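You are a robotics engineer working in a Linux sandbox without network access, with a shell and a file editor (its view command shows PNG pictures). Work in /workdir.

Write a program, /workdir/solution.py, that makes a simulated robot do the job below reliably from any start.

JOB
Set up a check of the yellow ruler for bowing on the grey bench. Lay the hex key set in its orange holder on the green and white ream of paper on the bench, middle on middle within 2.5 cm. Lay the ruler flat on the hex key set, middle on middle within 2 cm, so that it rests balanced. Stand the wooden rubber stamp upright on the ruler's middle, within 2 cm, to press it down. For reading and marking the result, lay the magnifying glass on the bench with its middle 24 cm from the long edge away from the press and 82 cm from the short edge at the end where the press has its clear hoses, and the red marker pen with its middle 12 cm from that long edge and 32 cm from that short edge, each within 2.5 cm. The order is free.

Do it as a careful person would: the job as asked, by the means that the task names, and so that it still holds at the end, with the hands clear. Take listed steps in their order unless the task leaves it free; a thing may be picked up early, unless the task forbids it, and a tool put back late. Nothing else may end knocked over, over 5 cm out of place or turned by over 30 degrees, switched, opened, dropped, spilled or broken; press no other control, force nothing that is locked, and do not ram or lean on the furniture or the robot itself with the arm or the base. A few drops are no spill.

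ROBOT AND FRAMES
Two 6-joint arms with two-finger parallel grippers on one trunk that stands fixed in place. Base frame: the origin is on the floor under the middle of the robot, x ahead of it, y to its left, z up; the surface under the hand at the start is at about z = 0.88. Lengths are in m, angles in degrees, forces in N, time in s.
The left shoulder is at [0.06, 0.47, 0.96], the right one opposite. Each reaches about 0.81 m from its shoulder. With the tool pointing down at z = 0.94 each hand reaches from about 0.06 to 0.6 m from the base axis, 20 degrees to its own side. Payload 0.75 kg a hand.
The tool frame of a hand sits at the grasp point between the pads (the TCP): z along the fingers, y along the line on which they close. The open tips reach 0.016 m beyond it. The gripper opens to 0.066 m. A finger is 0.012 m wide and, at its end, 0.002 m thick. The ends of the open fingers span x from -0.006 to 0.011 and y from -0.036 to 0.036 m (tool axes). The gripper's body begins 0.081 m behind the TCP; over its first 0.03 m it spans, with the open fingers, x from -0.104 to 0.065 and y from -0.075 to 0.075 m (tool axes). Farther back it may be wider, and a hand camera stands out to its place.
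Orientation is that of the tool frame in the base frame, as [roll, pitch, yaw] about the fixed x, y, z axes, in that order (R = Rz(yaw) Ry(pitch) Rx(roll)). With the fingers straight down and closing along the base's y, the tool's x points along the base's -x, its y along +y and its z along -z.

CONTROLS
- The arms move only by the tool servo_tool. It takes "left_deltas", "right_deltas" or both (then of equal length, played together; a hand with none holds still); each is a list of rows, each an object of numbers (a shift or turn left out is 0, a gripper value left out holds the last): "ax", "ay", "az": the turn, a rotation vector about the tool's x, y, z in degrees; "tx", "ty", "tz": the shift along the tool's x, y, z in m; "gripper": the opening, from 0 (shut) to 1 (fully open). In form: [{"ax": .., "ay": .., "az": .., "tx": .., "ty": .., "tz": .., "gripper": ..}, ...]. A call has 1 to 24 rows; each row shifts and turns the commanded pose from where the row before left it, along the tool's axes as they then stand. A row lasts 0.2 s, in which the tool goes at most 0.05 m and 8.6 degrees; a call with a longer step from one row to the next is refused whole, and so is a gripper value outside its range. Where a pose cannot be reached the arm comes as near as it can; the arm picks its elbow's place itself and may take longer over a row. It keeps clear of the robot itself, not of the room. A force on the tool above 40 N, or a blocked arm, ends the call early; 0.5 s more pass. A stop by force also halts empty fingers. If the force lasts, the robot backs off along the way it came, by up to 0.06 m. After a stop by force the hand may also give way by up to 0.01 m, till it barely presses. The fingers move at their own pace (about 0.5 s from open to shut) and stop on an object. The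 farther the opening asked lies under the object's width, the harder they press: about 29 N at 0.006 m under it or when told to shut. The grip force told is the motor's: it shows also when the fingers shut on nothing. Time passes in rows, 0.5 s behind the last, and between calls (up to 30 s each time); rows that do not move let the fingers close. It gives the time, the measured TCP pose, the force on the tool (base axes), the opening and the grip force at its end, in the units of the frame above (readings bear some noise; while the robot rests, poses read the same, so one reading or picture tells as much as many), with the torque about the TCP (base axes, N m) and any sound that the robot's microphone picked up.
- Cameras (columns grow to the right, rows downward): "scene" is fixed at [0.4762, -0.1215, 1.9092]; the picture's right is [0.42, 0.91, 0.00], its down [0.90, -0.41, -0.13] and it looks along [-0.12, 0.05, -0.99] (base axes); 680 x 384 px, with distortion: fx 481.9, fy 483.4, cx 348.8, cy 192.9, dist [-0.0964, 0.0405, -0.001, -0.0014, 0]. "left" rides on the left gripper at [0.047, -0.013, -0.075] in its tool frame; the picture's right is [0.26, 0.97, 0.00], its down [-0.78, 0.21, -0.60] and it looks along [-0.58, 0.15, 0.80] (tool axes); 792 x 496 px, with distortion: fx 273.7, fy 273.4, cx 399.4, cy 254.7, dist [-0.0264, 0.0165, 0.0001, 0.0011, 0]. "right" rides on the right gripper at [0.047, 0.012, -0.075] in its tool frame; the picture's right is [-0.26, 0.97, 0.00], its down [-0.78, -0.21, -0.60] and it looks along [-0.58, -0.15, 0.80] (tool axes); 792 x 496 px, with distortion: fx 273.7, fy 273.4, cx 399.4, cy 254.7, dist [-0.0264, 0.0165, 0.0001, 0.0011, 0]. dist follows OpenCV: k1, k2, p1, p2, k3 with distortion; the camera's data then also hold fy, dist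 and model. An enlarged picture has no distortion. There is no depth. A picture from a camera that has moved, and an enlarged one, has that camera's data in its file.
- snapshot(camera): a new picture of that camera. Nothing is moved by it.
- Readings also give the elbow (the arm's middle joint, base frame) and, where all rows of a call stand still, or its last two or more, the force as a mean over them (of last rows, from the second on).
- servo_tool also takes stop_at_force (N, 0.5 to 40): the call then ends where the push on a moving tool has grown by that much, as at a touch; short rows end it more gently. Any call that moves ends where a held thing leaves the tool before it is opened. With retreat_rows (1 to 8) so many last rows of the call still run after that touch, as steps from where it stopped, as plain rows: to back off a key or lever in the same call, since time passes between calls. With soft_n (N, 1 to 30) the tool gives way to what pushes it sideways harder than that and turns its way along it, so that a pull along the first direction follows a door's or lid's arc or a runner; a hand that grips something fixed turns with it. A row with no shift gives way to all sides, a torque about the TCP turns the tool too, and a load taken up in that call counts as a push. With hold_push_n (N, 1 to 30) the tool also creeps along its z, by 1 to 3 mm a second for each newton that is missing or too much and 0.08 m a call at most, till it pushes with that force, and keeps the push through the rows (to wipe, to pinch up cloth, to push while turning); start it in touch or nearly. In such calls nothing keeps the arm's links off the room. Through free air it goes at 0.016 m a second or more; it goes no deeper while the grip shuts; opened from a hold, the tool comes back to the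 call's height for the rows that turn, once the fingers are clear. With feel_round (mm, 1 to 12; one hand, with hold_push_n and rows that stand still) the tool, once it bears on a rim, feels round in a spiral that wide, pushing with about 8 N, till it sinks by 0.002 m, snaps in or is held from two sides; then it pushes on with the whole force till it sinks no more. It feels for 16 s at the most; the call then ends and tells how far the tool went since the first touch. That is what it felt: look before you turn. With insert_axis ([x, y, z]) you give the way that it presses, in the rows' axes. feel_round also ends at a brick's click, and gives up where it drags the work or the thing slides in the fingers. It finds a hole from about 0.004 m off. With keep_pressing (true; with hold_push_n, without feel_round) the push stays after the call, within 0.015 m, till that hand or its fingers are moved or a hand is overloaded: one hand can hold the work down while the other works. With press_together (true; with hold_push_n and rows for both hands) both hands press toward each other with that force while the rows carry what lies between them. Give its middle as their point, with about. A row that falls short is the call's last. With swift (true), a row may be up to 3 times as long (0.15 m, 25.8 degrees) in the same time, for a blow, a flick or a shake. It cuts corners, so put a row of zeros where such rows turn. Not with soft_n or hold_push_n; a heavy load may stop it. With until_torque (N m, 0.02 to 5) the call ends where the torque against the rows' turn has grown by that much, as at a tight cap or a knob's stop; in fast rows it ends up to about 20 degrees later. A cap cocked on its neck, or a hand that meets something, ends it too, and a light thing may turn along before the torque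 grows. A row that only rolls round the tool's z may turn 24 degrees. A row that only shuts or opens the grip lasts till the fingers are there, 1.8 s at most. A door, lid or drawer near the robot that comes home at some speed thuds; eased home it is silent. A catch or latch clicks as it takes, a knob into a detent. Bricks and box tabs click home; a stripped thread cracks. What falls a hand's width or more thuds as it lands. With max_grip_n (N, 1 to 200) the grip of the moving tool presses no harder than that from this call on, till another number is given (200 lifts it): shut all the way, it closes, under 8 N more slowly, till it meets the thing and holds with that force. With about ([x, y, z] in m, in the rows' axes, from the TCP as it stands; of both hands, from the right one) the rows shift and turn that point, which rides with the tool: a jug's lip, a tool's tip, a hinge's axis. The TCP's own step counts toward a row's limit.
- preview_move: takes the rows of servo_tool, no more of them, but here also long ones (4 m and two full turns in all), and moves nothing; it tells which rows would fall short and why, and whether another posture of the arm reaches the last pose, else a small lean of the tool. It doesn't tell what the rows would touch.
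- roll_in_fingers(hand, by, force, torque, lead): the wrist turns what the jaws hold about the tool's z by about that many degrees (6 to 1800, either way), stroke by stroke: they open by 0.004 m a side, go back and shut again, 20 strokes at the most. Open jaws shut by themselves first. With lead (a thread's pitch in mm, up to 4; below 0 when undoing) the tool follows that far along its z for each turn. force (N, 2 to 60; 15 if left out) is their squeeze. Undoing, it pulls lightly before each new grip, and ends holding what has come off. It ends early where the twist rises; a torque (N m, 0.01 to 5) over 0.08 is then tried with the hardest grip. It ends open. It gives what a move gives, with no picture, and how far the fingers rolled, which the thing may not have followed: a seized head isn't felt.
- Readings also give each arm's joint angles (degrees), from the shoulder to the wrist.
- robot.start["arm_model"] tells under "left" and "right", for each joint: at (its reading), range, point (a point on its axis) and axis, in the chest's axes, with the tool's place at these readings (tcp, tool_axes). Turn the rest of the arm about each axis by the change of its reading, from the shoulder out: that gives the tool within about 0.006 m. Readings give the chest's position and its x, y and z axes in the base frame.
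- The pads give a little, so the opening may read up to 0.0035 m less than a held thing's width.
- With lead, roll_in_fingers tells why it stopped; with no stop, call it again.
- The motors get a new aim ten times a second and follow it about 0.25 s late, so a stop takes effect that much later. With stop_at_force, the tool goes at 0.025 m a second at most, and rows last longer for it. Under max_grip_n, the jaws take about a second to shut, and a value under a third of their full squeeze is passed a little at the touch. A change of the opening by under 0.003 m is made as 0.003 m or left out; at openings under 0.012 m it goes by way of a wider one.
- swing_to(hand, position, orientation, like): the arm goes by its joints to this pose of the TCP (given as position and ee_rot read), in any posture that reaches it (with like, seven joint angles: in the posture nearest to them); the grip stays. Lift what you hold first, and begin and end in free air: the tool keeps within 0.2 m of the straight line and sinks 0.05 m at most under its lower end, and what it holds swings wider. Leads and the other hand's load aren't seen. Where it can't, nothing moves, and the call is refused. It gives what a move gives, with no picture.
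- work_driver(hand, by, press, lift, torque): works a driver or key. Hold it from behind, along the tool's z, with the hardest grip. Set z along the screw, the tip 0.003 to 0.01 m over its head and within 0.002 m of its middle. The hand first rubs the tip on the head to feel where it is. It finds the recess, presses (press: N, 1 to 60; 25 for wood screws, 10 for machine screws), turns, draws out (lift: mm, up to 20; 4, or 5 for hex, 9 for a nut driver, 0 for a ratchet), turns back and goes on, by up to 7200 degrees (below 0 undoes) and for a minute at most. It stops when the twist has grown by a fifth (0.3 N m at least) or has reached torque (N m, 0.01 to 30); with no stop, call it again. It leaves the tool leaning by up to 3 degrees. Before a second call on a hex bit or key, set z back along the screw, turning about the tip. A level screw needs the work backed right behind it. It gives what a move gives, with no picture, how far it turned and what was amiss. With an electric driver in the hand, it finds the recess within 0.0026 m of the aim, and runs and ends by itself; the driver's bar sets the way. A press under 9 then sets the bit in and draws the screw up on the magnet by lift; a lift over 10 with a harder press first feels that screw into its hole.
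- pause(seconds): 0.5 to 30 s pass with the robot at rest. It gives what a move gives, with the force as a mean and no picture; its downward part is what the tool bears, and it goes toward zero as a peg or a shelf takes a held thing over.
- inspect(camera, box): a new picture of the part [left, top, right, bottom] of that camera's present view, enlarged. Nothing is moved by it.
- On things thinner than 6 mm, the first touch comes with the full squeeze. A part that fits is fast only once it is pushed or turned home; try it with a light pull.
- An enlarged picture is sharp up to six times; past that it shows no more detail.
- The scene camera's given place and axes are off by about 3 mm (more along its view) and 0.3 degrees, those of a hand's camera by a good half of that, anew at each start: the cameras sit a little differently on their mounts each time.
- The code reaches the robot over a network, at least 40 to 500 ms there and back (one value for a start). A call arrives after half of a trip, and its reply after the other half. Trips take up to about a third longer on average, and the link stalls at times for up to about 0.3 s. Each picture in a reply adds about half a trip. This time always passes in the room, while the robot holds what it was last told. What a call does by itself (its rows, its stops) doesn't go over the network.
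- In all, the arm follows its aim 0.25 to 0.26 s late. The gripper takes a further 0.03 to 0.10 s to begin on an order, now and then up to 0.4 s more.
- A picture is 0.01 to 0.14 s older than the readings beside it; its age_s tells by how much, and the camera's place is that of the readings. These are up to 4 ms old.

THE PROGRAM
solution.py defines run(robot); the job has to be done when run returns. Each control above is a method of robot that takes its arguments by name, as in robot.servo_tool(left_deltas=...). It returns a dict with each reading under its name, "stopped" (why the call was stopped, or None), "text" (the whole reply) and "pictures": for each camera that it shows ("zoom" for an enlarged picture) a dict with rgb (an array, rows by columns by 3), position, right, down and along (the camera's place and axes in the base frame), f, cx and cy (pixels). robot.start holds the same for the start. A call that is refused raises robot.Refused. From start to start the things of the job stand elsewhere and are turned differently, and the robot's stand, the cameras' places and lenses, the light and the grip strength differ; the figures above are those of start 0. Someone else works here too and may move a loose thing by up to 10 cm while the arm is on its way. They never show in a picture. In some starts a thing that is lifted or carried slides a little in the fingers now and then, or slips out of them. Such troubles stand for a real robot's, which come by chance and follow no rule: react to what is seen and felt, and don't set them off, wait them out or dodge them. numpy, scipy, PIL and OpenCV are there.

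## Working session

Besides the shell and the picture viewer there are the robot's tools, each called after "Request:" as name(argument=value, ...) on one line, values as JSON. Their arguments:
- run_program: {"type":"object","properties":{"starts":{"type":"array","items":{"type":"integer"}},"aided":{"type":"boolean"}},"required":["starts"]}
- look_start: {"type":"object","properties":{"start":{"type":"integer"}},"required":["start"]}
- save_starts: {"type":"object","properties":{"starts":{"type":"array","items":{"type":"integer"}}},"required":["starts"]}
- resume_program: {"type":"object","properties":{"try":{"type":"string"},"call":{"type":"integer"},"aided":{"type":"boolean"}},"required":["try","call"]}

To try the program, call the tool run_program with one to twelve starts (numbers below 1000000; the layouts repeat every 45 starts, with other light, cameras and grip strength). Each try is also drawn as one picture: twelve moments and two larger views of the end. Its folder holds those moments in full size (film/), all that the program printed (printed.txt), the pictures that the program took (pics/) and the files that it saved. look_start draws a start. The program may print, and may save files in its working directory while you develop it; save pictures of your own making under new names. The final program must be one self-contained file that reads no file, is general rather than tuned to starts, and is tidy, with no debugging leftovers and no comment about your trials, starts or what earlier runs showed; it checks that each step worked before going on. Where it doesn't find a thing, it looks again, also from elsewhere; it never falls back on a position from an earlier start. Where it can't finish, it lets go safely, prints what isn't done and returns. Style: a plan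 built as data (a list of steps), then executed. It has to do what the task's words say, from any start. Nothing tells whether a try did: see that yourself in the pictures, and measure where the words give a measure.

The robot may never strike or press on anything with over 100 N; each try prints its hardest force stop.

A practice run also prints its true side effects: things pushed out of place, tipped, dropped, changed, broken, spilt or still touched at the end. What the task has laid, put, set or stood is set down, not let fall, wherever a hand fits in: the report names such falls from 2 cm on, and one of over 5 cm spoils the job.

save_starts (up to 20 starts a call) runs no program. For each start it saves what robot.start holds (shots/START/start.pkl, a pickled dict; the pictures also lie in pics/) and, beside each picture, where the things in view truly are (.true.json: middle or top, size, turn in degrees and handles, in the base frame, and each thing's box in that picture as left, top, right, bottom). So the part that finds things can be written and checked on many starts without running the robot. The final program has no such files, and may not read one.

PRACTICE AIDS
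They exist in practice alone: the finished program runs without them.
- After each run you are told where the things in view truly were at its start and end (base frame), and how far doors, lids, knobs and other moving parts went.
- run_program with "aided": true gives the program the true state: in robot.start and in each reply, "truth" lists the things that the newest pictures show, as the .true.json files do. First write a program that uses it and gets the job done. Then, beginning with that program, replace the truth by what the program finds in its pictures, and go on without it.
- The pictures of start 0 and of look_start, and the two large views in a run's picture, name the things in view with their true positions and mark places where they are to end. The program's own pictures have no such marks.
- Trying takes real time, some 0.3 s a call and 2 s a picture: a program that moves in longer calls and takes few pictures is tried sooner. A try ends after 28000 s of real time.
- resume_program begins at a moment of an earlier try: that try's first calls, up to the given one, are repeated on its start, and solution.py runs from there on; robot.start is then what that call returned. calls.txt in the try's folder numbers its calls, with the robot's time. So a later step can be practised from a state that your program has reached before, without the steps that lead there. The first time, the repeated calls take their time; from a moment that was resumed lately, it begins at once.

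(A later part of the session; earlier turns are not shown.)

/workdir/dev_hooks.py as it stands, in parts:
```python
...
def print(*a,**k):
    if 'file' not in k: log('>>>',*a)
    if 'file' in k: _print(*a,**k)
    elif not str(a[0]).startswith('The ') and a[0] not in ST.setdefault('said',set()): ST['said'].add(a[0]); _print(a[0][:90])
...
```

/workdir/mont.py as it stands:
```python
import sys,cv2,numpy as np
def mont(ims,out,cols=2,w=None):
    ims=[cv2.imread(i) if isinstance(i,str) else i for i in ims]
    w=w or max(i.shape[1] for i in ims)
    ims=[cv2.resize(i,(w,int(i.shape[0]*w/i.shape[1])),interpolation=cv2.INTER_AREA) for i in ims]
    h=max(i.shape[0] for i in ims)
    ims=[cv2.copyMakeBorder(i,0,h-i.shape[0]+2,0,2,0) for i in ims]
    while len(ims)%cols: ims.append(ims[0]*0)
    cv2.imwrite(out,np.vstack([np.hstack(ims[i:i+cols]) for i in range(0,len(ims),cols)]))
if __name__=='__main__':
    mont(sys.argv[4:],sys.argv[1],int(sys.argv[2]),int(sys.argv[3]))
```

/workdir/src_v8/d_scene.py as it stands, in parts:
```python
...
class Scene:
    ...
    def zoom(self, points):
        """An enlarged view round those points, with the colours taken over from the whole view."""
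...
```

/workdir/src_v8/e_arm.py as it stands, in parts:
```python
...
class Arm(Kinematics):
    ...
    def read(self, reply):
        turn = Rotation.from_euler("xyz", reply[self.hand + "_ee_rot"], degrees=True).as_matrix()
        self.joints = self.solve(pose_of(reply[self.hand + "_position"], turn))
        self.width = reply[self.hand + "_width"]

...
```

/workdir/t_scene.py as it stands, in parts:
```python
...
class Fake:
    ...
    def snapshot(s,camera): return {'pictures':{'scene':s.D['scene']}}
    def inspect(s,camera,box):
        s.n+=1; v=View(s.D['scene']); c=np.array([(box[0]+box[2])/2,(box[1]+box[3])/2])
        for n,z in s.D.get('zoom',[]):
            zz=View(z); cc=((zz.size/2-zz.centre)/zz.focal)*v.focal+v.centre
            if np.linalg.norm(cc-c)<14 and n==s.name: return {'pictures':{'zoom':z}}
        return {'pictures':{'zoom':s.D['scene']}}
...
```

View /workdir/runs/038_start236/film.png

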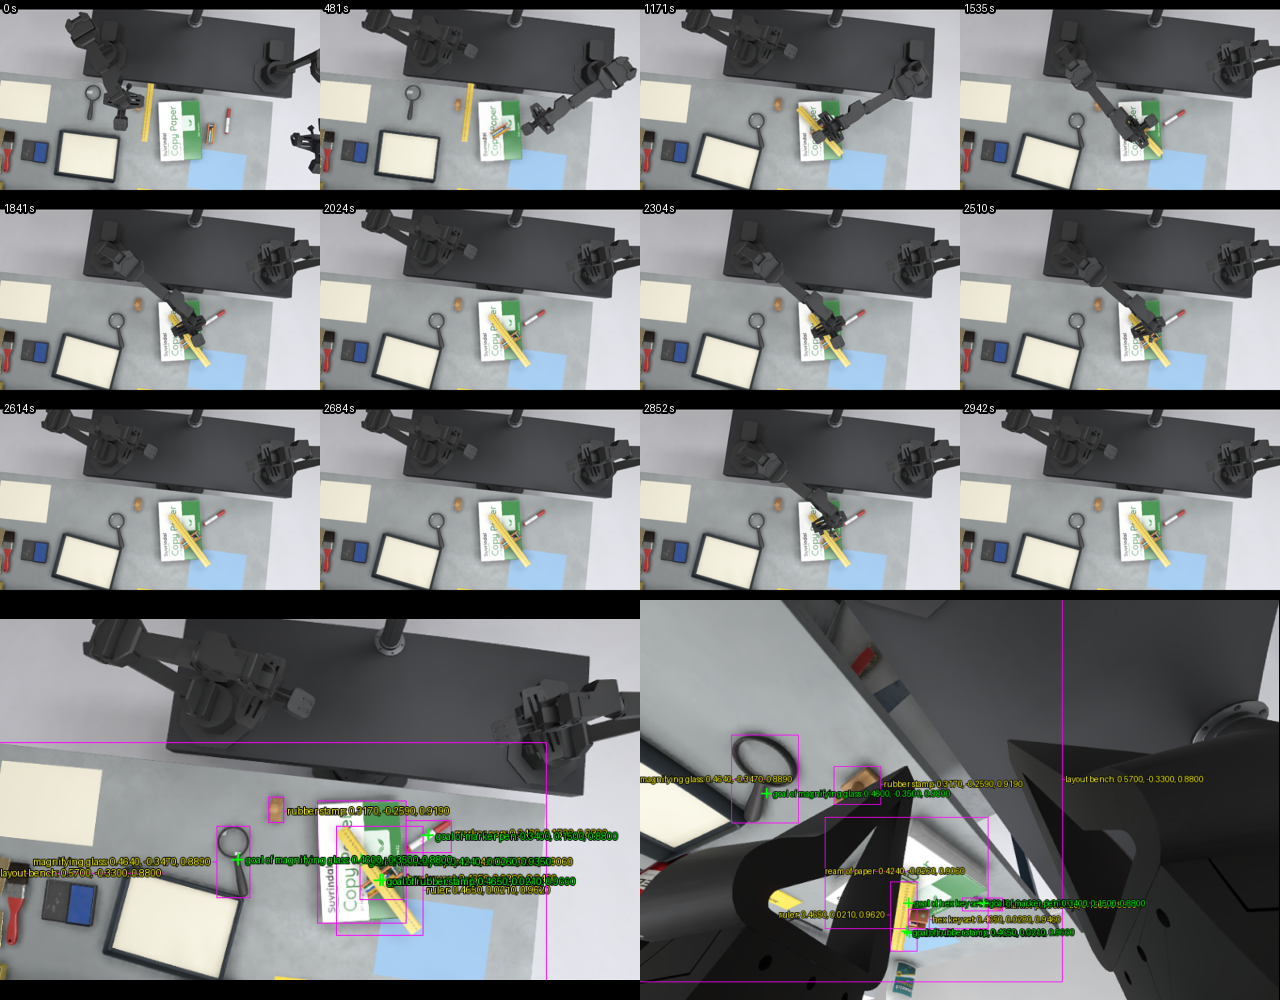

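```bash
cd /workdir && cat fr.py t_upd.py | head -90; python3 fr.py 038_start236 4 11 28 34 72 97; sed -n 1,30p runs/038_start236/dev.txt | cut -c1-220
```

```text
import sys,glob,cv2,numpy as np
# fr.py run tags... : montage of overlay pictures
from mont import mont
r=sys.argv[1]; ims=[cv2.imread(glob.glob(f'runs/{r}/v{int(n):03d}_*.jpg')[0]) for n in sys.argv[2:]]
ims=[cv2.resize(i,(600,int(600*i.shape[0]/i.shape[1])),interpolation=cv2.INTER_AREA) for i in ims]
H=max(i.shape[0] for i in ims); ims=[np.pad(i,((0,H-i.shape[0]),(0,0),(0,0))) for i in ims]
while len(ims)%2: ims.append(0*ims[0])
cv2.imwrite('pics/m.jpg',np.vstack([np.hstack(ims[i:i+2]) for i in range(0,len(ims),2)]))
from t_tip import *
import re
def pic_of(run,call):
    """number of the scene picture of the survey that ended at that call"""
    c=[l.split() for l in open(f'runs/{run}/calls.txt')]; 
    return c
def replay(run,vn,pn,set_=None,only=None):
    S=scene_at(run,vn,pn); r=S.refine
    def refine(n,p):
        s,t=r(n,p)
        if n in (only or SHAPES): print('   ',n[:3],desc(Thing(SHAPES[n],p)),'->',round(s,2),desc(t),int(S.last.focal[0]))
        return s,t
    S.refine=refine
    for k,p in (set_ or {}).items(): S.things[k]=Thing(SHAPES[k],p); S.unsure.add(k)
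    return S
def survey_at(run,vn,only=None):
    b=_pk.load(open(f'runs/{run}/b{vn:03d}.pkl','rb'))
    pn=[int(f.split('/')[-1].split('_')[0]) for f in glob.glob(f'runs/{run}/pics/*scene.png') if int(cv2.imread(f).astype(int).sum())==b['sum']][0]
    S=replay(run,vn,pn,only=only); S.things={k:Thing(SHAPES[k],p) for k,p in b['things'].items()}; S.unsure=b['unsure']
    S.clutter=[Thing(Shape((0,0,0),[Solid(c)]),pose_of(BENCH_Z*UP)) for c in b['clutter']]; S.held=b['load']; return S
import pickle as _pk
if __name__=='__main__':
    run,vn=sys.argv[1].split(':'); only=[k for k in SHAPES if any(k.startswith(a) for a in sys.argv[2:])]
    S=survey_at(run,int(vn),only); S.update([k for k in SHAPES if k!=S.held])
    for k,t in S.things.items(): print(k[:3],desc(t))
    if only and only[0] in S.things: t=S.things[only[0]]; cv2.imwrite('pics/m.jpg',cv2.resize(draw(S.zoom(apply(t.pose,t.shape.corners)),list(S.things.values()),8,2),None,fx=.75,fy=.75,interpolation=cv2.INTER_AREA))
[30 t4] edge scene False None
[31 t26]   travelled left off [-0.5 -0.1 -1.1  0.1  0.  -0.3] q [-48.  20.  55.  -4. 114. -24.]
[32 t26]     mount [-0.2 -0.  -0.1]
[32 t26]   look v1 reach 60 share 1.00 moved [ 2.6 -2.6  3.4  1.8  0.8  1.7] sd [4.3 3.3 2.7 0.6 0.7 0.3] grey [180. 195. 207.]
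[32 t26] edge left False (np.float64(180.2), np.float64(-0.2221))
[32 t26] edge left True (np.float64(90.1), np.float64(0.4684))
[33 t39]   travelled left off [ 0.6 -0.3  1.2 -0.  -0.3 -0.3] q [-14. -14.  92.  -4. 115. -14.]
[34 t39]   look v2 reach 28 share 0.47 moved [ 0.4 -0.   0.5 -0.1  0.  -0. ] sd [4.5 4.6 5.2 0.6 0.7 0.6] grey [203. 220. 233.]
[35 t49]   travelled left off [-0.9  0.8 -0.1  0.3  0.1 -0. ] q [-64.  23.  47.  -1. 123.  -3.]
[36 t49]   look v3 reach 25 share 0.97 moved [ 1.5  1.4  0.6 -0.1  0.3  0.1] sd [1.4 1.5 0.9 0.2 0.2 0.2] grey [195. 211. 223.]
[37 t57]   travelled left off [ 0.3 -0.5  0.4  0.2  0.   0. ] q [-79. -31. 108.  -0. 102.  -7.]
[38 t57] survey v4  rea:0.425,-0.029,0.880,9 hex:0.426,0.134,0.880,0 mar:0.351,0.222,0.880,0 rul:0.351,-0.207,0.880,0 rub:0.318,-0.257,0.880,9 mag:0.505,-0.420,0.880,-111
[38 t57]    miss {'hex': 163, 'mar': 73, 'mag': 80}
[38 t57] MOVE hex key set left cost 0.8 lean 30 up 1 roll 0 s -1 to [425.3 -28.9 946.5] yaw -51
[38 t57] >>> The left hand carries the hex key set.
[39 t61]     grip 52.6 -> 53.0 f 0.1 moved [ 1.3 -0.5  0.7  0.  -0.   0.4]
[41 t67]   travelled left off [-1.   0.1 52.5  0.   0.1 -0.1] q [-52.  14.  90.  27.  58. -61.]
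[46 t67]     check v5 {'rea': 0.42, 'hex': 0.13, 'rul': 0.02, 'rub': 0.0, 'mag': 0.19}
[46 t67] >>> Trouble: the rubber stamp is not where it was.
[48 t75]   travelled left off [ 0.2 -0.3  0.1 -0.1 -0.3 -0.1] q [-79. -31. 108.   0. 101.  -7.]
[85 t102]   travelled left off [-0.2 -0.5 -0.3  0.2  0.1 -0.1] q [-49.  19.  58.  -4. 111. -23.]
[86 t102]   look v6 reach 20 share 1.00 moved [ 0.3 -0.2  1.5  0.2  0.1 -0.1] sd [1.8 1.7 1.1 0.3 0.3 0.2] grey [199. 215. 227.]
[87 t113]   travelled left off [-0.3 -0.8  0.9  0.  -0.2 -0.2] q [-15. -15.  92.  -4. 115. -14.]
[88 t113]   look v7 reach 20 share 0.50 moved [ 0.4  0.6 -0.6  0.1 -0.   0. ] sd [3.5 3.4 4.2 0.4 0.6 0.4] grey [194. 210. 222.]
[89 t121]   travelled left off [ 1.8  1.6 -1.4 -0.   0.   0.3] q [-64.  23.  48.  -1. 122.  -3.]
[90 t121]   look v8 reach 20 share 0.98 moved [ 0.5  1.   1.9 -0.1  0.3  0.2] sd [1.3 1.2 0.9 0.2 0.2 0.2] grey [196. 212. 224.]
[91 t127]   travelled left off [-0.4 -1.3  0.2  0.1  0.1  0.1] q [-79. -31. 108.  -0. 101.  -7.]
[93 t133]   travelled right off [-1.1 -0.5  0.2  0.1 -0.2 -0. ] q [ 48.  20.  56.   4. 113.  24.]
[94 t133]     mount [-1.4  0.5 -0.1]
[94 t133]   look v9 reach 60 share 0.91 moved [ 3.4  1.7  5.8 -1.  -0.1  2.3] sd [2.5 2.  1.8 0.4 0.5 0.1] grey [148. 150. 147.]
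```

View /workdir/pics/m.jpg

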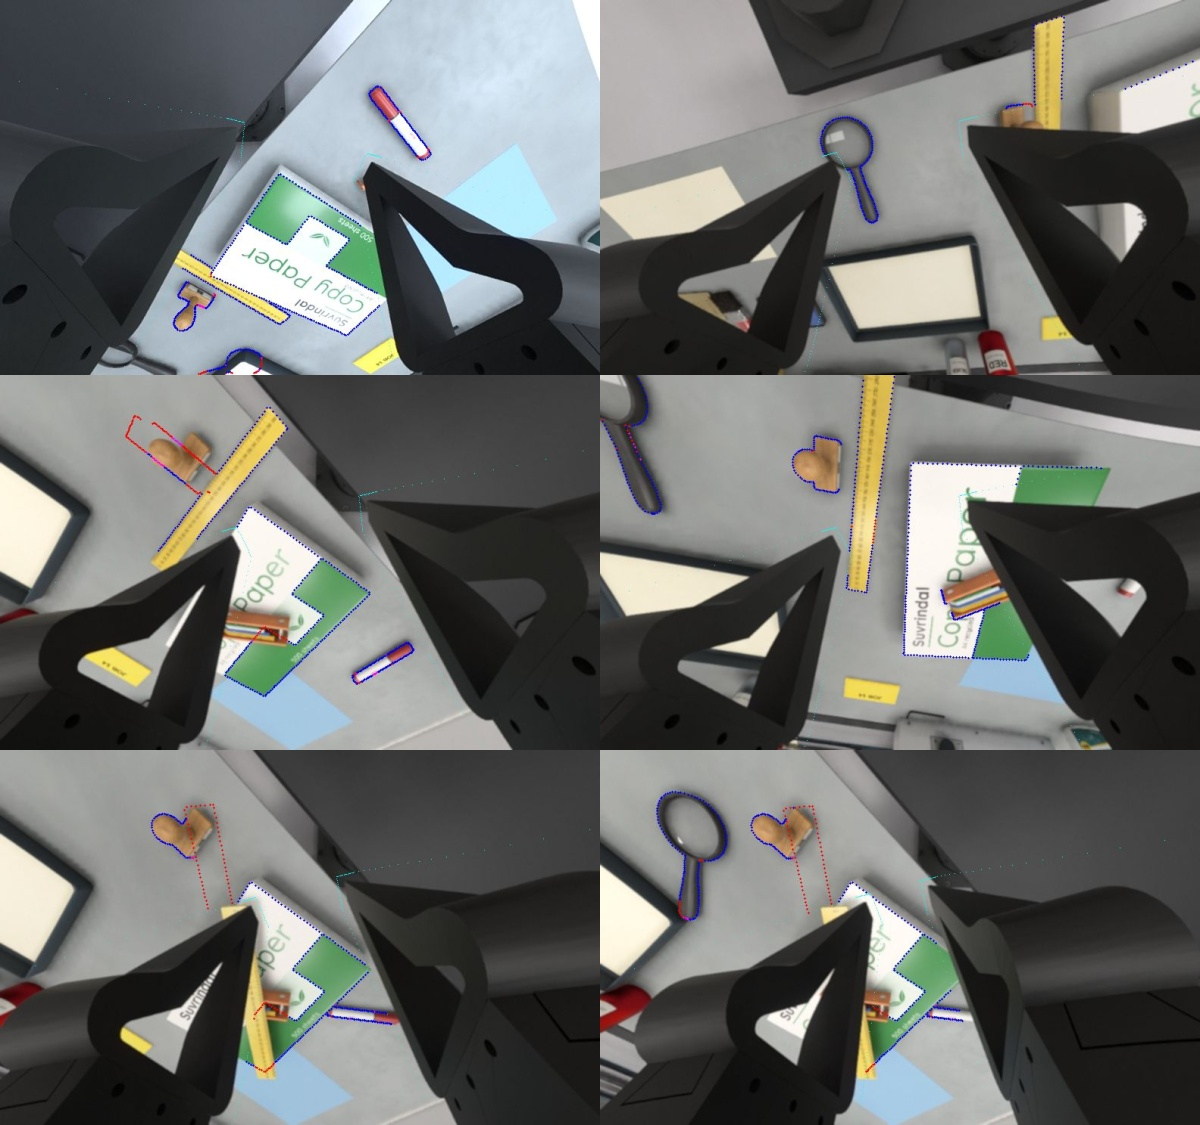

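```bash
cd /workdir && ls runs/038_start236/pics | head -8; python3 - <<'E'
import pickle,glob,cv2,numpy as np
for n in (5,):
    d=pickle.load(open(glob.glob(f'runs/038_start236/v{n:03d}_*.pkl')[0],'rb')); print(d['grey'],d['pose'].round(3),d['focal'],d['edges'])
for f in sorted(glob.glob('runs/038_start236/v*check.pkl'))[:8]:
    d=pickle.load(open(f,'rb')); print(f,d['grey'])
f=sorted(glob.glob('runs/038_start236/pics/*scene.png'))[1]; im=cv2.imread(f); print(f)
o=cv2.imread(glob.glob('runs/038_start236/v005_*.jpg')[0])
cv2.imwrite('pics/m.jpg',cv2.resize(np.vstack([im,o]),None,fx=1.6,fy=1.6))
E
```

```text
000_left.json
000_left.png
000_right.json
000_right.png
000_scene.json
000_scene.png
003_scene.json
003_scene.png
[254.69629 254.65771 254.69531] [[-0.111  0.991 -0.08   0.369]
 [ 0.994  0.111 -0.009 -0.117]
 [ 0.    -0.08  -0.997  2.029]
 [ 0.     0.     0.     1.   ]] [454.7 456.1] [[-0.99999125 -0.00418306 -0.22210322]
 [-0.00235127  0.99999724  0.46835296]]
runs/038_start236/v005_check.pkl [254.69629 254.65771 254.69531]
runs/038_start236/v012_check.pkl [254.69727 254.65234 254.65625]
runs/038_start236/v014_check.pkl [254.67188 254.65625 254.625  ]
runs/038_start236/v017_check.pkl [254.67188 254.68555 254.67188]
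runs/038_start236/v029_check.pkl [254.65625 254.6875  254.65625]
runs/038_start236/v035_check.pkl [254.65186 254.64062 254.6748 ]
runs/038_start236/v041_check.pkl [254.67188 254.70703 254.65625]
runs/038_start236/v043_check.pkl [254.64844 254.65625 254.63086]
runs/038_start236/pics/003_scene.png
```

View /workdir/pics/m.jpg

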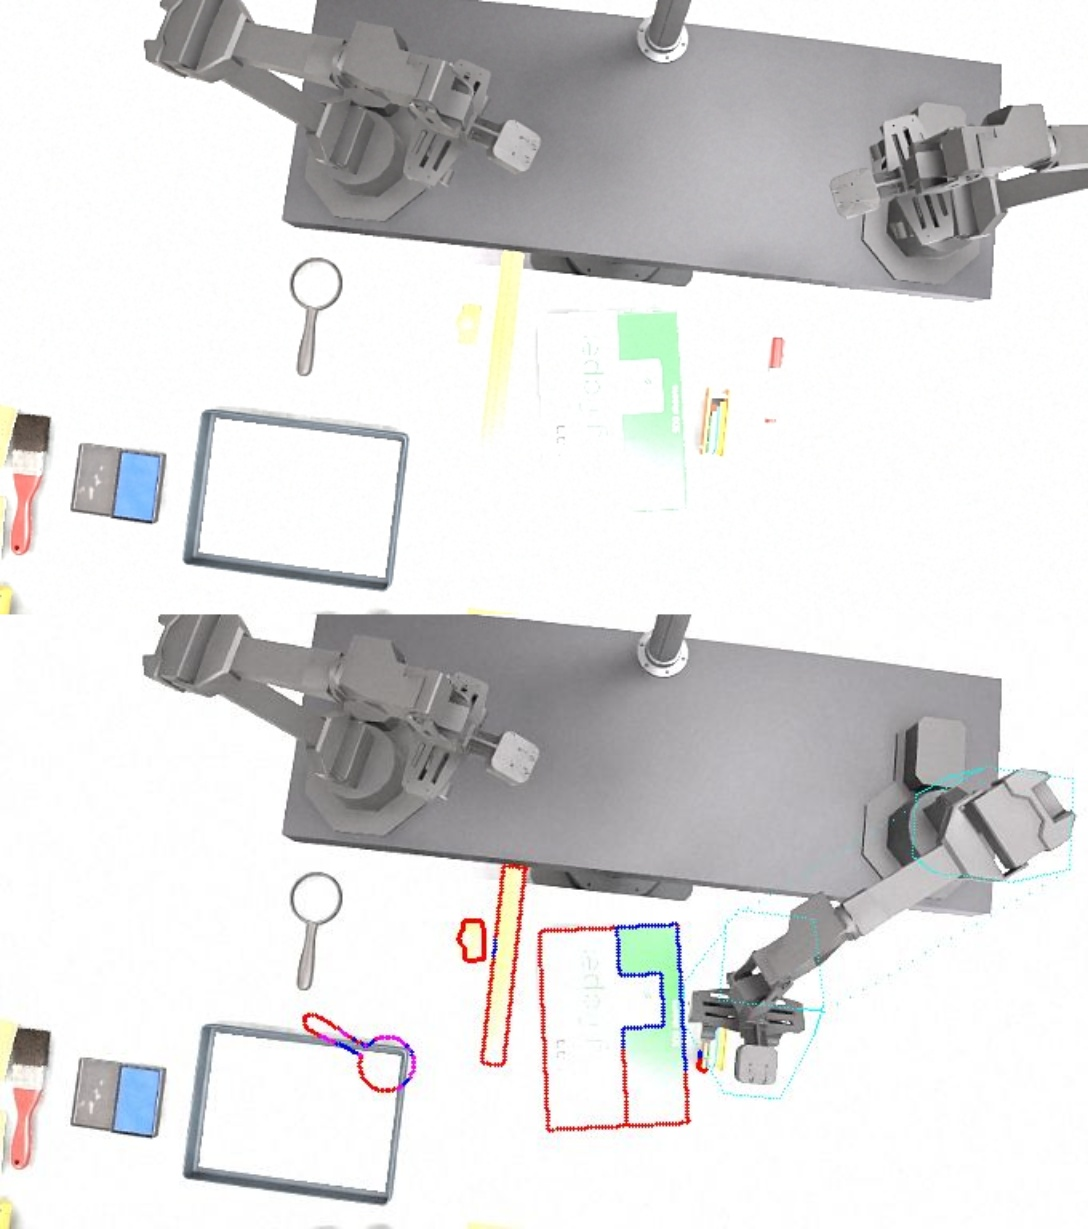

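```bash
cd /workdir && python3 - <<'E'
import pickle,glob,cv2,numpy as np,re
rows={}
for r in sorted(glob.glob('runs/*_start*')):
    f=sorted(glob.glob(r+'/v*check.pkl'))
    if f:
        d=pickle.load(open(f[0],'rb')); rows[int(r.split('start')[1].split('_')[0])]=d['grey']
g=np.array([v.max() for v in rows.values()]); print(len(g),np.sort(g).round().astype(int))
print([(k,v.round()) for k,v in rows.items() if v.max()>215])
print(len(glob.glob('shots/*')))
z=sorted(glob.glob('runs/038_start236/pics/*zoom.png'))[:12]; print(z)
ims=[cv2.imread(f) for f in z]; ims=[cv2.resize(i,(300,200)) for i in ims]
cv2.imwrite('pics/m.jpg',np.vstack([np.hstack(ims[i:i+4]) for i in range(0,12,4)]))
E
cat runs/038_start236/pics/003_scene.json; cat $(ls runs/038_start236/pics/*zoom.json | head -1)
```

```text
137 [129 131 133 135 136 136 136 137 138 138 139 140 142 146 146 147 147 148
 148 149 149 149 150 150 151 151 152 153 153 153 154 155 155 156 156 156
 157 158 158 158 159 159 160 160 160 160 161 161 161 162 162 162 162 163
 163 163 163 163 163 164 164 164 164 165 165 165 166 166 166 166 166 167
 167 167 167 167 167 168 168 168 168 168 168 169 170 171 171 171 172 173
 173 174 174 174 174 174 175 176 176 176 177 177 177 178 179 179 180 181
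 181 181 182 182 183 184 184 184 184 185 186 186 188 188 190 193 195 196
 197 200 201 201 204 204 211 213 215 237 255]
[(106, array([202., 209., 215.], dtype=float32)), (124, array([237., 234., 218.], dtype=float32)), (236, array([255., 255., 255.], dtype=float32))]
35
['runs/038_start236/pics/004_zoom.png', 'runs/038_start236/pics/005_zoom.png', 'runs/038_start236/pics/006_zoom.png', 'runs/038_start236/pics/007_zoom.png', 'runs/038_start236/pics/008_zoom.png', 'runs/038_start236/pics/009_zoom.png', 'runs/038_start236/pics/010_zoom.png', 'runs/038_start236/pics/011_zoom.png', 'runs/038_start236/pics/013_zoom.png', 'runs/038_start236/pics/014_zoom.png', 'runs/038_start236/pics/015_zoom.png', 'runs/038_start236/pics/016_zoom.png']
{"position": [0.3688, -0.1173, 2.0285], "right": [-0.1114, 0.9938, 0.0], "down": [0.9906, 0.1111, -0.0803], "along": [-0.0798, -0.0089, -0.9968], "f": 454.7, "cx": 348.8, "cy": 192.9, "fy": 456.1, "dist": [-0.0964, 0.0405, -0.001, -0.0014, 0], "model": "radial", "age_s": 0.027}{"position": [0.3688, -0.1173, 2.0285], "right": [-0.1114, 0.9938, 0.0], "down": [0.9906, 0.1111, -0.0803], "along": [-0.0798, -0.0089, -0.9968], "f": 1017.4, "cx": 260.6, "cy": 49.0, "age_s": 0.033}
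```

View /workdir/pics/m.jpg

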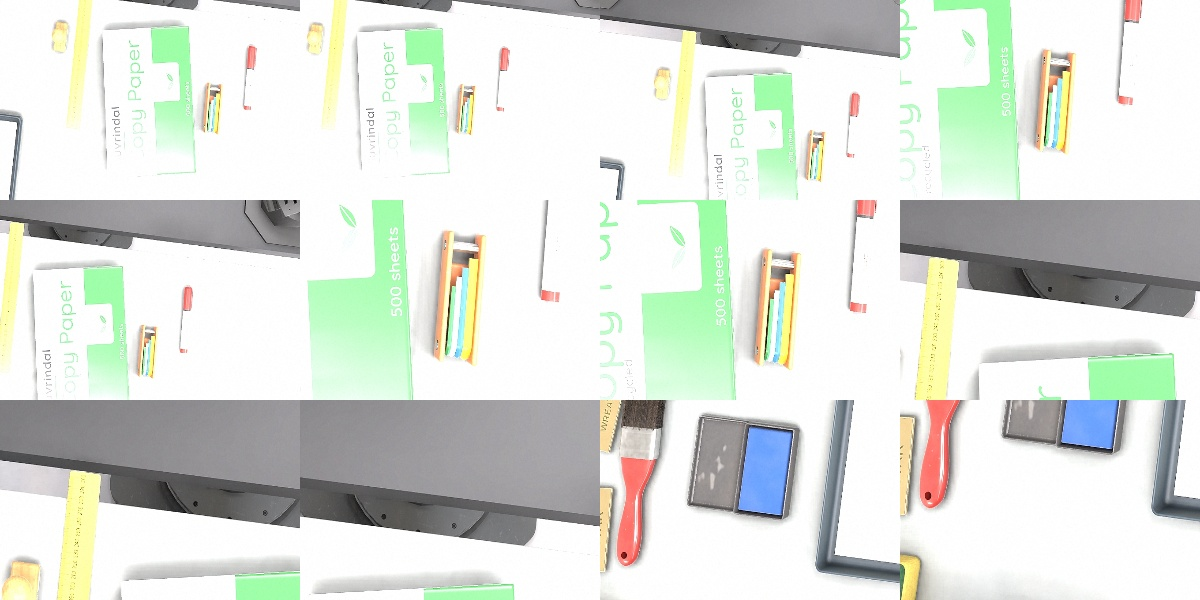

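```bash
cd /workdir && cat > solution.py <<'E'
import numpy as np, cv2
def run(robot):
    im=robot.snapshot(camera='scene')['pictures']['scene']['rgb']; print('whole',im.shape,im.mean().round(),np.median(im),(im.min(-1)>250).mean().round(2))
    for i,box in enumerate([(0,0,680,384),(0,190,680,384),(100,170,600,384),(200,190,560,384),(250,190,520,340),(330,190,440,320),(500,200,680,384),(0,0,680,150),(300,20,500,140),(0,230,260,384),(420,230,470,290)]):
        z=robot.inspect(camera='scene',box=list(box))['pictures']['zoom']; im=z['rgb']
        print(box,im.shape,round(z['f']),'mean',im.mean().round(),'median',np.median(im),'clipped',(im.min(-1)>250).mean().round(2),'p1',np.percentile(im,1))
E
```

```text
(no output)
```

Request:
run_program(starts=[236,124], aided=true)

```text
start 236: the program ran to its end; ended at 1 s after 12 calls; force stops 0; side effects: none; picture: runs/039_start236/film.png
truly, at the start (base frame, m): hex key set middle [0.425, 0.136, 0.894], turned 180.0 degrees; ream of paper middle [0.425, -0.027, 0.906], turned -171.0 degrees; ruler middle [0.351, -0.206, 0.881], turned 180.0 degrees; rubber stamp middle [0.317, -0.259, 0.919], turned 180.0 degrees; magnifying glass middle [0.333, -0.511, 0.889], turned 180.0 degrees; layout bench top [0.57, -0.33, 0.88], turned 180.0 degrees; marker pen middle [0.351, 0.225, 0.889], turned 180.0 degrees; spray bottle trigger middle [0.82, 0.441, 1.105], turned to -0.0 degrees (shut 0.0, open 20.0); blank blue card middle [0.62, 0.195, 0.88], its own corners [[0.52, 0.347, 0.88], [0.51, 0.05, 0.88], [0.72, 0.043, 0.88], [0.73, 0.339, 0.88]], 100% lying open
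truly, at the end (base frame, m): hex key set middle [0.425, 0.136, 0.894], turned 180.0 degrees; ream of paper middle [0.425, -0.027, 0.906], turned -171.0 degrees; ruler middle [0.351, -0.206, 0.881], turned 180.0 degrees; rubber stamp middle [0.317, -0.259, 0.919], turned 180.0 degrees; magnifying glass middle [0.333, -0.511, 0.889], turned 180.0 degrees; layout bench top [0.57, -0.33, 0.88], turned 180.0 degrees; marker pen middle [0.351, 0.225, 0.889], turned 180.0 degrees; spray bottle trigger middle [0.82, 0.441, 1.105], turned to -0.0 degrees (shut 0.0, open 20.0); blank blue card middle [0.62, 0.195, 0.88], its own corners [[0.52, 0.347, 0.88], [0.51, 0.05, 0.88], [0.72, 0.043, 0.88], [0.73, 0.339, 0.88]], 100% lying open
truly, parts that move: spray bottle trigger turns from 0 (shut) to 20 (open) degrees: -0 at the start, -0 to -0 on the way, -0 at the end
whole (384, 680, 3) 219.0 254.0 0.63
(0, 0, 680, 384) (385, 680, 3) 431 mean 219.0 median 254.0 clipped 0.64 p1 72.0
(0, 190, 680, 384) (385, 680, 3) 431 mean 219.0 median 254.0 clipped 0.64 p1 72.0
(100, 170, 600, 384) (385, 680, 3) 594 mean 229.0 median 254.0 clipped 0.7 p1 81.0
(200, 190, 560, 384) (385, 680, 3) 832 mean 242.0 median 255.0 clipped 0.8 p1 91.0
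(250, 190, 520, 340) (385, 680, 3) 1121 mean 237.0 median 254.0 clipped 0.72 p1 89.0
(330, 190, 440, 320) (385, 680, 3) 1334 mean 235.0 median 254.0 clipped 0.64 p1 101.0
(500, 200, 680, 384) (385, 680, 3) 900 mean 240.0 median 255.0 clipped 0.85 p1 70.0
(0, 0, 680, 150) (385, 680, 3) 432 mean 218.0 median 254.0 clipped 0.64 p1 72.0
(300, 20, 500, 140) (385, 680, 3) 1417 mean 167.0 median 171.0 clipped 0.01 p1 122.0
(0, 230, 260, 384) (385, 680, 3) 1067 mean 234.0 median 254.0 clipped 0.75 p1 84.0
(420, 230, 470, 290) (385, 680, 3) 2875 mean 244.0 median 254.0 clipped 0.67 p1 141.0

start 124: the program ran to its end; ended at 2 s after 12 calls; force stops 0; side effects: none; picture: runs/039_start124/film.png
truly, at the start (base frame, m): hex key set middle [0.433, 0.143, 0.894], turned -180.0 degrees; ream of paper middle [0.467, -0.106, 0.906], turned -4.0 degrees; ruler middle [0.371, -0.284, 0.881], turned -180.0 degrees; rubber stamp middle [0.394, -0.401, 0.919], turned -180.0 degrees; magnifying glass middle [0.346, -0.54, 0.889], turned -180.0 degrees; layout bench top [0.57, -0.38, 0.88], turned -180.0 degrees; marker pen middle [0.393, 0.28, 0.889], turned -180.0 degrees; finished work tray middle [0.615, -0.545, 0.895], turned -90.0 degrees; gold flower proof card middle [0.615, -0.545, 0.884], its own corners [[0.51, -0.397, 0.884], [0.51, -0.694, 0.884], [0.72, -0.694, 0.884], [0.72, -0.397, 0.884]], 100% lying open; blank blue card middle [0.62, 0.145, 0.88], its own corners [[0.52, 0.297, 0.88], [0.51, 0.0, 0.88], [0.72, -0.007, 0.88], [0.73, 0.29, 0.88]], 100% lying open; red foil roll middle [0.81, -0.38, 0.942], turned -80.0 degrees; silver foil roll middle [0.82, -0.47, 0.942], turned -100.0 degrees
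truly, at the end (base frame, m): hex key set middle [0.433, 0.143, 0.894], turned -180.0 degrees; ream of paper middle [0.467, -0.106, 0.906], turned -4.0 degrees; ruler middle [0.371, -0.284, 0.881], turned -180.0 degrees; rubber stamp middle [0.394, -0.401, 0.919], turned -180.0 degrees; magnifying glass middle [0.346, -0.54, 0.889], turned -180.0 degrees; layout bench top [0.57, -0.38, 0.88], turned -180.0 degrees; marker pen middle [0.393, 0.28, 0.889], turned -180.0 degrees; finished work tray middle [0.615, -0.545, 0.895], turned -90.0 degrees; gold flower proof card middle [0.615, -0.545, 0.884], its own corners [[0.51, -0.397, 0.884], [0.51, -0.694, 0.884], [0.72, -0.694, 0.884], [0.72, -0.397, 0.884]], 100% lying open; blank blue card middle [0.62, 0.145, 0.88], its own corners [[0.52, 0.297, 0.88], [0.51, 0.0, 0.88], [0.72, -0.007, 0.88], [0.73, 0.29, 0.88]], 100% lying open; red foil roll middle [0.81, -0.38, 0.942], turned -80.0 degrees; silver foil roll middle [0.82, -0.47, 0.942], turned -100.0 degrees
whole (384, 680, 3) 173.0 198.0 0.15
(0, 0, 680, 384) (385, 680, 3) 322 mean 174.0 median 203.0 clipped 0.16 p1 18.0
(0, 190, 680, 384) (385, 680, 3) 322 mean 176.0 median 206.0 clipped 0.17 p1 18.0
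(100, 170, 600, 384) (385, 680, 3) 439 mean 174.0 median 203.0 clipped 0.15 p1 46.0
(200, 190, 560, 384) (385, 680, 3) 614 mean 169.0 median 207.0 clipped 0.11 p1 56.0
(250, 190, 520, 340) (385, 680, 3) 832 mean 154.0 median 111.0 clipped 0.05 p1 57.0
(330, 190, 440, 320) (385, 680, 3) 994 mean 137.0 median 99.0 clipped 0.07 p1 49.0
(500, 200, 680, 384) (385, 680, 3) 672 mean 147.0 median 120.0 clipped 0.08 p1 63.0
(0, 0, 680, 150) (385, 680, 3) 322 mean 177.0 median 207.0 clipped 0.17 p1 19.0
(300, 20, 500, 140) (385, 680, 3) 1044 mean 151.0 median 161.0 clipped 0.11 p1 34.0
(0, 230, 260, 384) (385, 680, 3) 802 mean 234.0 median 250.0 clipped 0.17 p1 60.0
(420, 230, 470, 290) (385, 680, 3) 2134 mean 104.0 median 104.0 clipped 0.0 p1 73.0
```

```bash
cd /workdir && python3 - <<'E'
import pickle,glob,cv2,numpy as np,re
rows={}
for r in sorted(glob.glob('runs/*_start*')):
    s=int(r.split('start')[1].split('_')[0])
    for c in ('scene','left','right'):
        im=cv2.imread(f'{r}/pics/000_{c}.png')
        if im is not None: rows[s,c]=(np.percentile(im.mean(-1),75),(im.min(-1)>250).mean(),np.percentile(im.mean(-1),5))
for c in ('scene','left','right'):
    v=sorted((round(a),round(b,2),round(d),s) for (s,k),(a,b,d) in rows.items() if k==c); print(c,len(v),v[:5],'...',v[-9:])
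g=[]
for r in sorted(glob.glob('runs/*_start*')):
    try: t=open(r+'/dev.txt').read()
    except: continue
    v=[max(map(float,m.split())) for m in re.findall(r'look v.*grey \[([^\]]*)\]',t)]
    if v: g.append((round(max(v)),round(np.percentile(v,75)),round(min(v)),r[5:]))
print(sorted(g)[-10:]); print(sorted(g,key=lambda x:x[2])[:6])
E
cat lib.py t_tip.py t_zoom.py | head -120
```

```text
scene 154 [(155, np.float64(0.0), 29, 50), (158, np.float64(0.0), 34, 107), (159, np.float64(0.0), 34, 208), (161, np.float64(0.0), 31, 22), (162, np.float64(0.0), 32, 182)] ... [(231, np.float64(0.16), 56, 169), (236, np.float64(0.16), 63, 106), (237, np.float64(0.16), 53, 195), (241, np.float64(0.19), 52, 46), (241, np.float64(0.22), 56, 145), (243, np.float64(0.2), 57, 146), (244, np.float64(0.15), 55, 124), (245, np.float64(0.22), 65, 122), (255, np.float64(0.63), 121, 236)]
left 154 [(138, np.float64(0.0), 13, 158), (141, np.float64(0.0), 14, 159), (143, np.float64(0.0), 10, 61), (144, np.float64(0.0), 13, 206), (145, np.float64(0.0), 13, 121)] ... [(223, np.float64(0.06), 34, 139), (225, np.float64(0.07), 34, 57), (230, np.float64(0.01), 25, 138), (231, np.float64(0.09), 30, 183), (233, np.float64(0.0), 26, 203), (237, np.float64(0.01), 27, 236), (242, np.float64(0.02), 28, 234), (247, np.float64(0.05), 34, 99), (254, np.float64(0.31), 39, 230)]
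right 154 [(134, np.float64(0.0), 16, 184), (137, np.float64(0.0), 16, 121), (137, np.float64(0.0), 16, 199), (138, np.float64(0.0), 14, 196), (139, np.float64(0.0), 17, 50)] ... [(205, np.float64(0.03), 33, 165), (205, np.float64(0.05), 30, 201), (206, np.float64(0.05), 32, 108), (207, np.float64(0.03), 33, 193), (207, np.float64(0.05), 34, 226), (209, np.float64(0.04), 30, 23), (215, np.float64(0.06), 34, 114), (218, np.float64(0.06), 32, 182), (234, np.float64(0.08), 37, 45)]
[(252, 199, 155, '029_start192'), (252, 202, 135, '015_start51'), (253, 190, 122, '013_start24'), (253, 199, 128, '030_start189'), (254, 204, 149, '020_start94'), (254, 204, 155, '018_start68'), (254, 213, 130, '022_start100'), (254, 222, 119, '038_start236'), (255, 204, 156, '019_start101'), (255, 254, 139, '035_start230')]
[(199, 187, 86, '020_start103'), (186, 172, 86, '037_start228'), (224, 188, 91, '034_start202'), (209, 182, 100, '023_start112'), (196, 172, 105, '024_start157'), (210, 157, 106, '014_start74')]
import glob
for _f in sorted(glob.glob('/workdir/'+__import__('os').environ.get('SRC','src')+'/[a-z]_*.py')): exec(compile(open(_f).read(),_f,'exec'))
np.set_printoptions(precision=3,suppress=True,linewidth=170)
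def draw(view,things,reach=4,scale=1):
    im=cv2.resize(view.image[:,:,::-1].astype('u1'),None,fx=scale,fy=scale,interpolation=cv2.INTER_CUBIC)
    for b in view.blockers:
        for s in b.shape.solids:
            a,e,_=s.outline(apply(inverse(b.pose),view.eye[None])[0])
            for p,q in zip(apply(b.pose,a),apply(b.pose,e)):
                px,ok=view.project(p+np.linspace(0,1,30)[:,None]*(q-p))
                for u in px[ok]: cv2.circle(im,tuple(((u+.5)*scale-.5).round().astype(int)),0,(255,255,0),-1)
    for t in things:
        pts,off,_=match_outline(view,t,[o for o in things if o is not t],reach)
        for u,o in zip(view.project(pts)[0],off):
            cv2.circle(im,tuple(((u+.5)*scale-.5).round().astype(int)),1,(0,0,255) if not np.isfinite(o) else (255,0,0) if abs(o)<2 else (255,0,255),-1)
    return im
def true_things(truth):
    out={}
    for t in truth:
        if t['name'] in SHAPES: out[t['name']]=Thing(SHAPES[t['name']],SHAPES[t['name']].lying_at(t['centre'][0],t['centre'][1],(t['yaw']-180)*DEG))
    return out
def tcp_of(r,h): return pose_of(r[h+'_position'],Rotation.from_euler('xyz',r[h+'_ee_rot'],degrees=True).as_matrix())
import pickle as _pk
def load_view(run,n):
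    d=_pk.load(open(glob.glob(f'/workdir/runs/{run}/v{n:03d}_*.pkl')[0],'rb'))
    v=View.__new__(View); v.image=cv2.imdecode(d['png'],1).astype(np.float32); v.focal,v.centre,v.lens,v.pose,v.grey=(d[k] for k in('focal','centre','lens','pose','grey'))
    v.size=np.array(v.image.shape[1::-1]); v.blockers=[Thing(Shape((0,0,0),[Solid(c) for c in cs]),p) for cs,p in d['blockers']]
    return v,{k:Thing(SHAPES[k],p) for k,p in d['things']},d['edges']
def load_pic(path):
    import json
    d=json.load(open(path[:-4]+'.json')); d['rgb']=cv2.imread(path)[:,:,::-1]; return d
from lib import *
import sys,time
# t_tip.py run scene_pic_no name : re-search one thing using the saved zooms after that scene picture
def scene_at(run,vn,pn):
    class F:
        zs=[load_pic(f) for f in sorted(glob.glob(f'runs/{run}/pics/*zoom.png')) if pn<int(f.split('/')[-1].split('_')[0])<pn+25]
    S=Scene(None); v,S.things,S.edges=load_view(run,vn); S.take_view(View(load_pic(f'runs/{run}/pics/{pn:03d}_scene.png')),'scene')
    def zoom(points):
        best=(0,S.view)
        for z in F.zs:
            zv=View(z); zv.grey=S.view.grey
            if zv.project(points)[1].all() and zv.focal[0]>best[0]:
                (near,a),(far,b)=zv.project(MAP[::2,::2]),S.view.project(MAP[::2,::2]); zv.grey=S.view.grey*np.median((zv.colours(near)+1)[a&b]/(S.view.colours(far)+1)[a&b],0); best=(zv.focal[0],zv)
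        S.last=best[1]; return best[1]
    S.zoom=zoom; return S
def desc(t): return f"{(t.pose[:3,3]*1e3).round()} rpy {Rotation.from_matrix(t.pose[:3,:3]).as_euler('xyz',degrees=True).round()}" if t else 'None'
if __name__=='__main__':
    from mont import mont
    ims=[]
    for a in sys.argv[1:]:
        run,vn,pn,name=a.split(','); name=[k for k in SHAPES if k.startswith(name)][0]
        S=scene_at(run,int(vn),int(pn)); old=S.things.pop(name,None); r=S.refine
        def refine(n,p):
            s,t=r(n,p); print('   ',desc(Thing(SHAPES[n],p)),'->',round(s,2),desc(t),int(S.last.focal[0])); return s,t
        S.refine=refine; t0=time.time(); S.search(name); t=S.things.get(name); print(a,'old',desc(old),'new',desc(t),round(time.time()-t0,1))
        if t:
            v=S.zoom(apply(t.pose,t.shape.corners)); im=draw(v,list(S.things.values())); 
            if v is S.view: c=v.project(t.pose[:3,3])[0].astype(int); im=draw(v,list(S.things.values()),scale=3)[max(0,3*c[1]-190):3*c[1]+190,max(0,3*c[0]-300):3*c[0]+300]
            ims.append(cv2.resize(im,(600,380)))
    while len(ims)%2: ims.append(0*ims[0])
    cv2.imwrite('pics/m.jpg',np.vstack([np.hstack(ims[i:i+2]) for i in range(0,len(ims),2)]))
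from lib import *
import pickle,sys
name=[k for k in SHAPES if k.startswith(sys.argv[1])][0]; step=int(sys.argv[2]) if len(sys.argv)>2 else 1
TRUE={('028_start181',13):(514,34),('028_start181',29):(494,51),('028_start181',40):(527,23)}
R=[]
for c in [c for c in pickle.load(open('zooms.pkl','rb')) if c['name']==name][::step]:
    T={k:Thing(SHAPES[k],p) for k,p in c['things'].items()}; ref=T.pop(name)
    if not ref.is_level() or ref.pose[2,2]<.9: continue
    if c['run']=='028_start181' and name==HEX and c['vn']>1: ref.pose[:2,3]=np.array(TRUE.get((c['run'],c['vn']),(514,34)))/1e3
    v=View(load_pic(c['file'])); v.grey=c['grey']; reach=int((0.025 if name == RULER else 0.012)*v.focal[0]/(v.eye[2]-BENCH_Z)); res=[]
    for s in (0,.008,-.008,.024,-.024):
        t=Thing(ref.shape,ref.pose@pose_of((s,.002,0))); sh=fit_thing(v,t,list(T.values()),resting_spread(.02,.3),reach); res.append((apart(t.pose,ref.pose)*1e3,sh))
    res=np.array(res); good=res[:,0]<3.5; e=apply(inverse(ref.pose),v.eye[None])[0]
    r=(res[0,0],res[0,1],good[:3].sum(),res[good,1].max(initial=0)-res[~good,1].max(initial=0)); R.append(r)
    if r[0]>2.5 or r[3]<.12 or r[2]<2: print(c['run'],c['vn'],'angle %.0f'%(np.arctan2(np.hypot(*e[:2]),e[2])/DEG),res[:,0].round(),res[:,1].round(2))
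R=np.array(R); print(name,len(R),'err mean %.2f'%R[:,0].mean(),'share pct',np.percentile(R[:,1],[0,5,25,50]),'converged %.2f'%(R[:,2].mean()/3),'margin pct',np.percentile(R[:,3],[0,5,25,50]))[ WARN:0@4.363] global loadsave.cpp:275 findDecoder imread_('runs/016_start59/pics/000_scene.png'): can't open/read file: check file path/integrity
[ WARN:0@4.363] global loadsave.cpp:275 findDecoder imread_('runs/016_start59/pics/000_left.png'): can't open/read file: check file path/integrity
[ WARN:0@4.363] global loadsave.cpp:275 findDecoder imread_('runs/016_start59/pics/000_right.png'): can't open/read file: check file path/integrity
[ WARN:0@15.829] global loadsave.cpp:275 findDecoder imread_('runs/030_start189/pics/000_scene.png'): can't open/read file: check file path/integrity
[ WARN:0@15.829] global loadsave.cpp:275 findDecoder imread_('runs/030_start189/pics/000_left.png'): can't open/read file: check file path/integrity
[ WARN:0@15.829] global loadsave.cpp:275 findDecoder imread_('runs/030_start189/pics/000_right.png'): can't open/read file: check file path/integrity
[ WARN:0@15.829] global loadsave.cpp:275 findDecoder imread_('runs/031_start190/pics/000_scene.png'): can't open/read file: check file path/integrity
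[ WARN:0@15.829] global loadsave.cpp:275 findDecoder imread_('runs/031_start190/pics/000_left.png'): can't open/read file: check file path/integrity
[ WARN:0@15.829] global loadsave.cpp:275 findDecoder imread_('runs/031_start190/pics/000_right.png'): can't open/read file: check file path/integrity
[ WARN:0@15.829] global loadsave.cpp:275 findDecoder imread_('runs/032_start196/pics/000_scene.png'): can't open/read file: check file path/integrity
[ WARN:0@15.829] global loadsave.cpp:275 findDecoder imread_('runs/032_start196/pics/000_left.png'): can't open/read file: check file path/integrity
[ WARN:0@15.829] global loadsave.cpp:275 findDecoder imread_('runs/032_start196/pics/000_right.png'): can't open/read file: check file path/integrity
[ WARN:0@15.829] global loadsave.cpp:275 findDecoder imread_('runs/033_start189/pics/000_scene.png'): can't open/read file: check file path/integrity
[ WARN:0@15.829] global loadsave.cpp:275 findDecoder imread_('runs/033_start189/pics/000_left.png'): can't open/read file: check file path/integrity
[ WARN:0@15.829] global loadsave.cpp:275 findDecoder imread_('runs/033_start189/pics/000_right.png'): can't open/read file: check file path/integrity
[ WARN:0@18.454] global loadsave.cpp:275 findDecoder imread_('runs/036_start228/pics/000_scene.png'): can't open/read file: check file path/integrity
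[ WARN:0@18.454] global loadsave.cpp:275 findDecoder imread_('runs/036_start228/pics/000_left.png'): can't open/read file: check file path/integrity
[ WARN:0@18.454] global loadsave.cpp:275 findDecoder imread_('runs/036_start228/pics/000_right.png'): can't open/read file: check file path/integrity
[ WARN:0@18.454] global loadsave.cpp:275 findDecoder imread_('runs/037_start228/pics/000_scene.png'): can't open/read file: check file path/integrity
[ WARN:0@18.454] global loadsave.cpp:275 findDecoder imread_('runs/037_start228/pics/000_left.png'): can't open/read file: check file path/integrity
[ WARN:0@18.455] global loadsave.cpp:275 findDecoder imread_('runs/037_start228/pics/000_right.png'): can't open/read file: check file path/integrity
```

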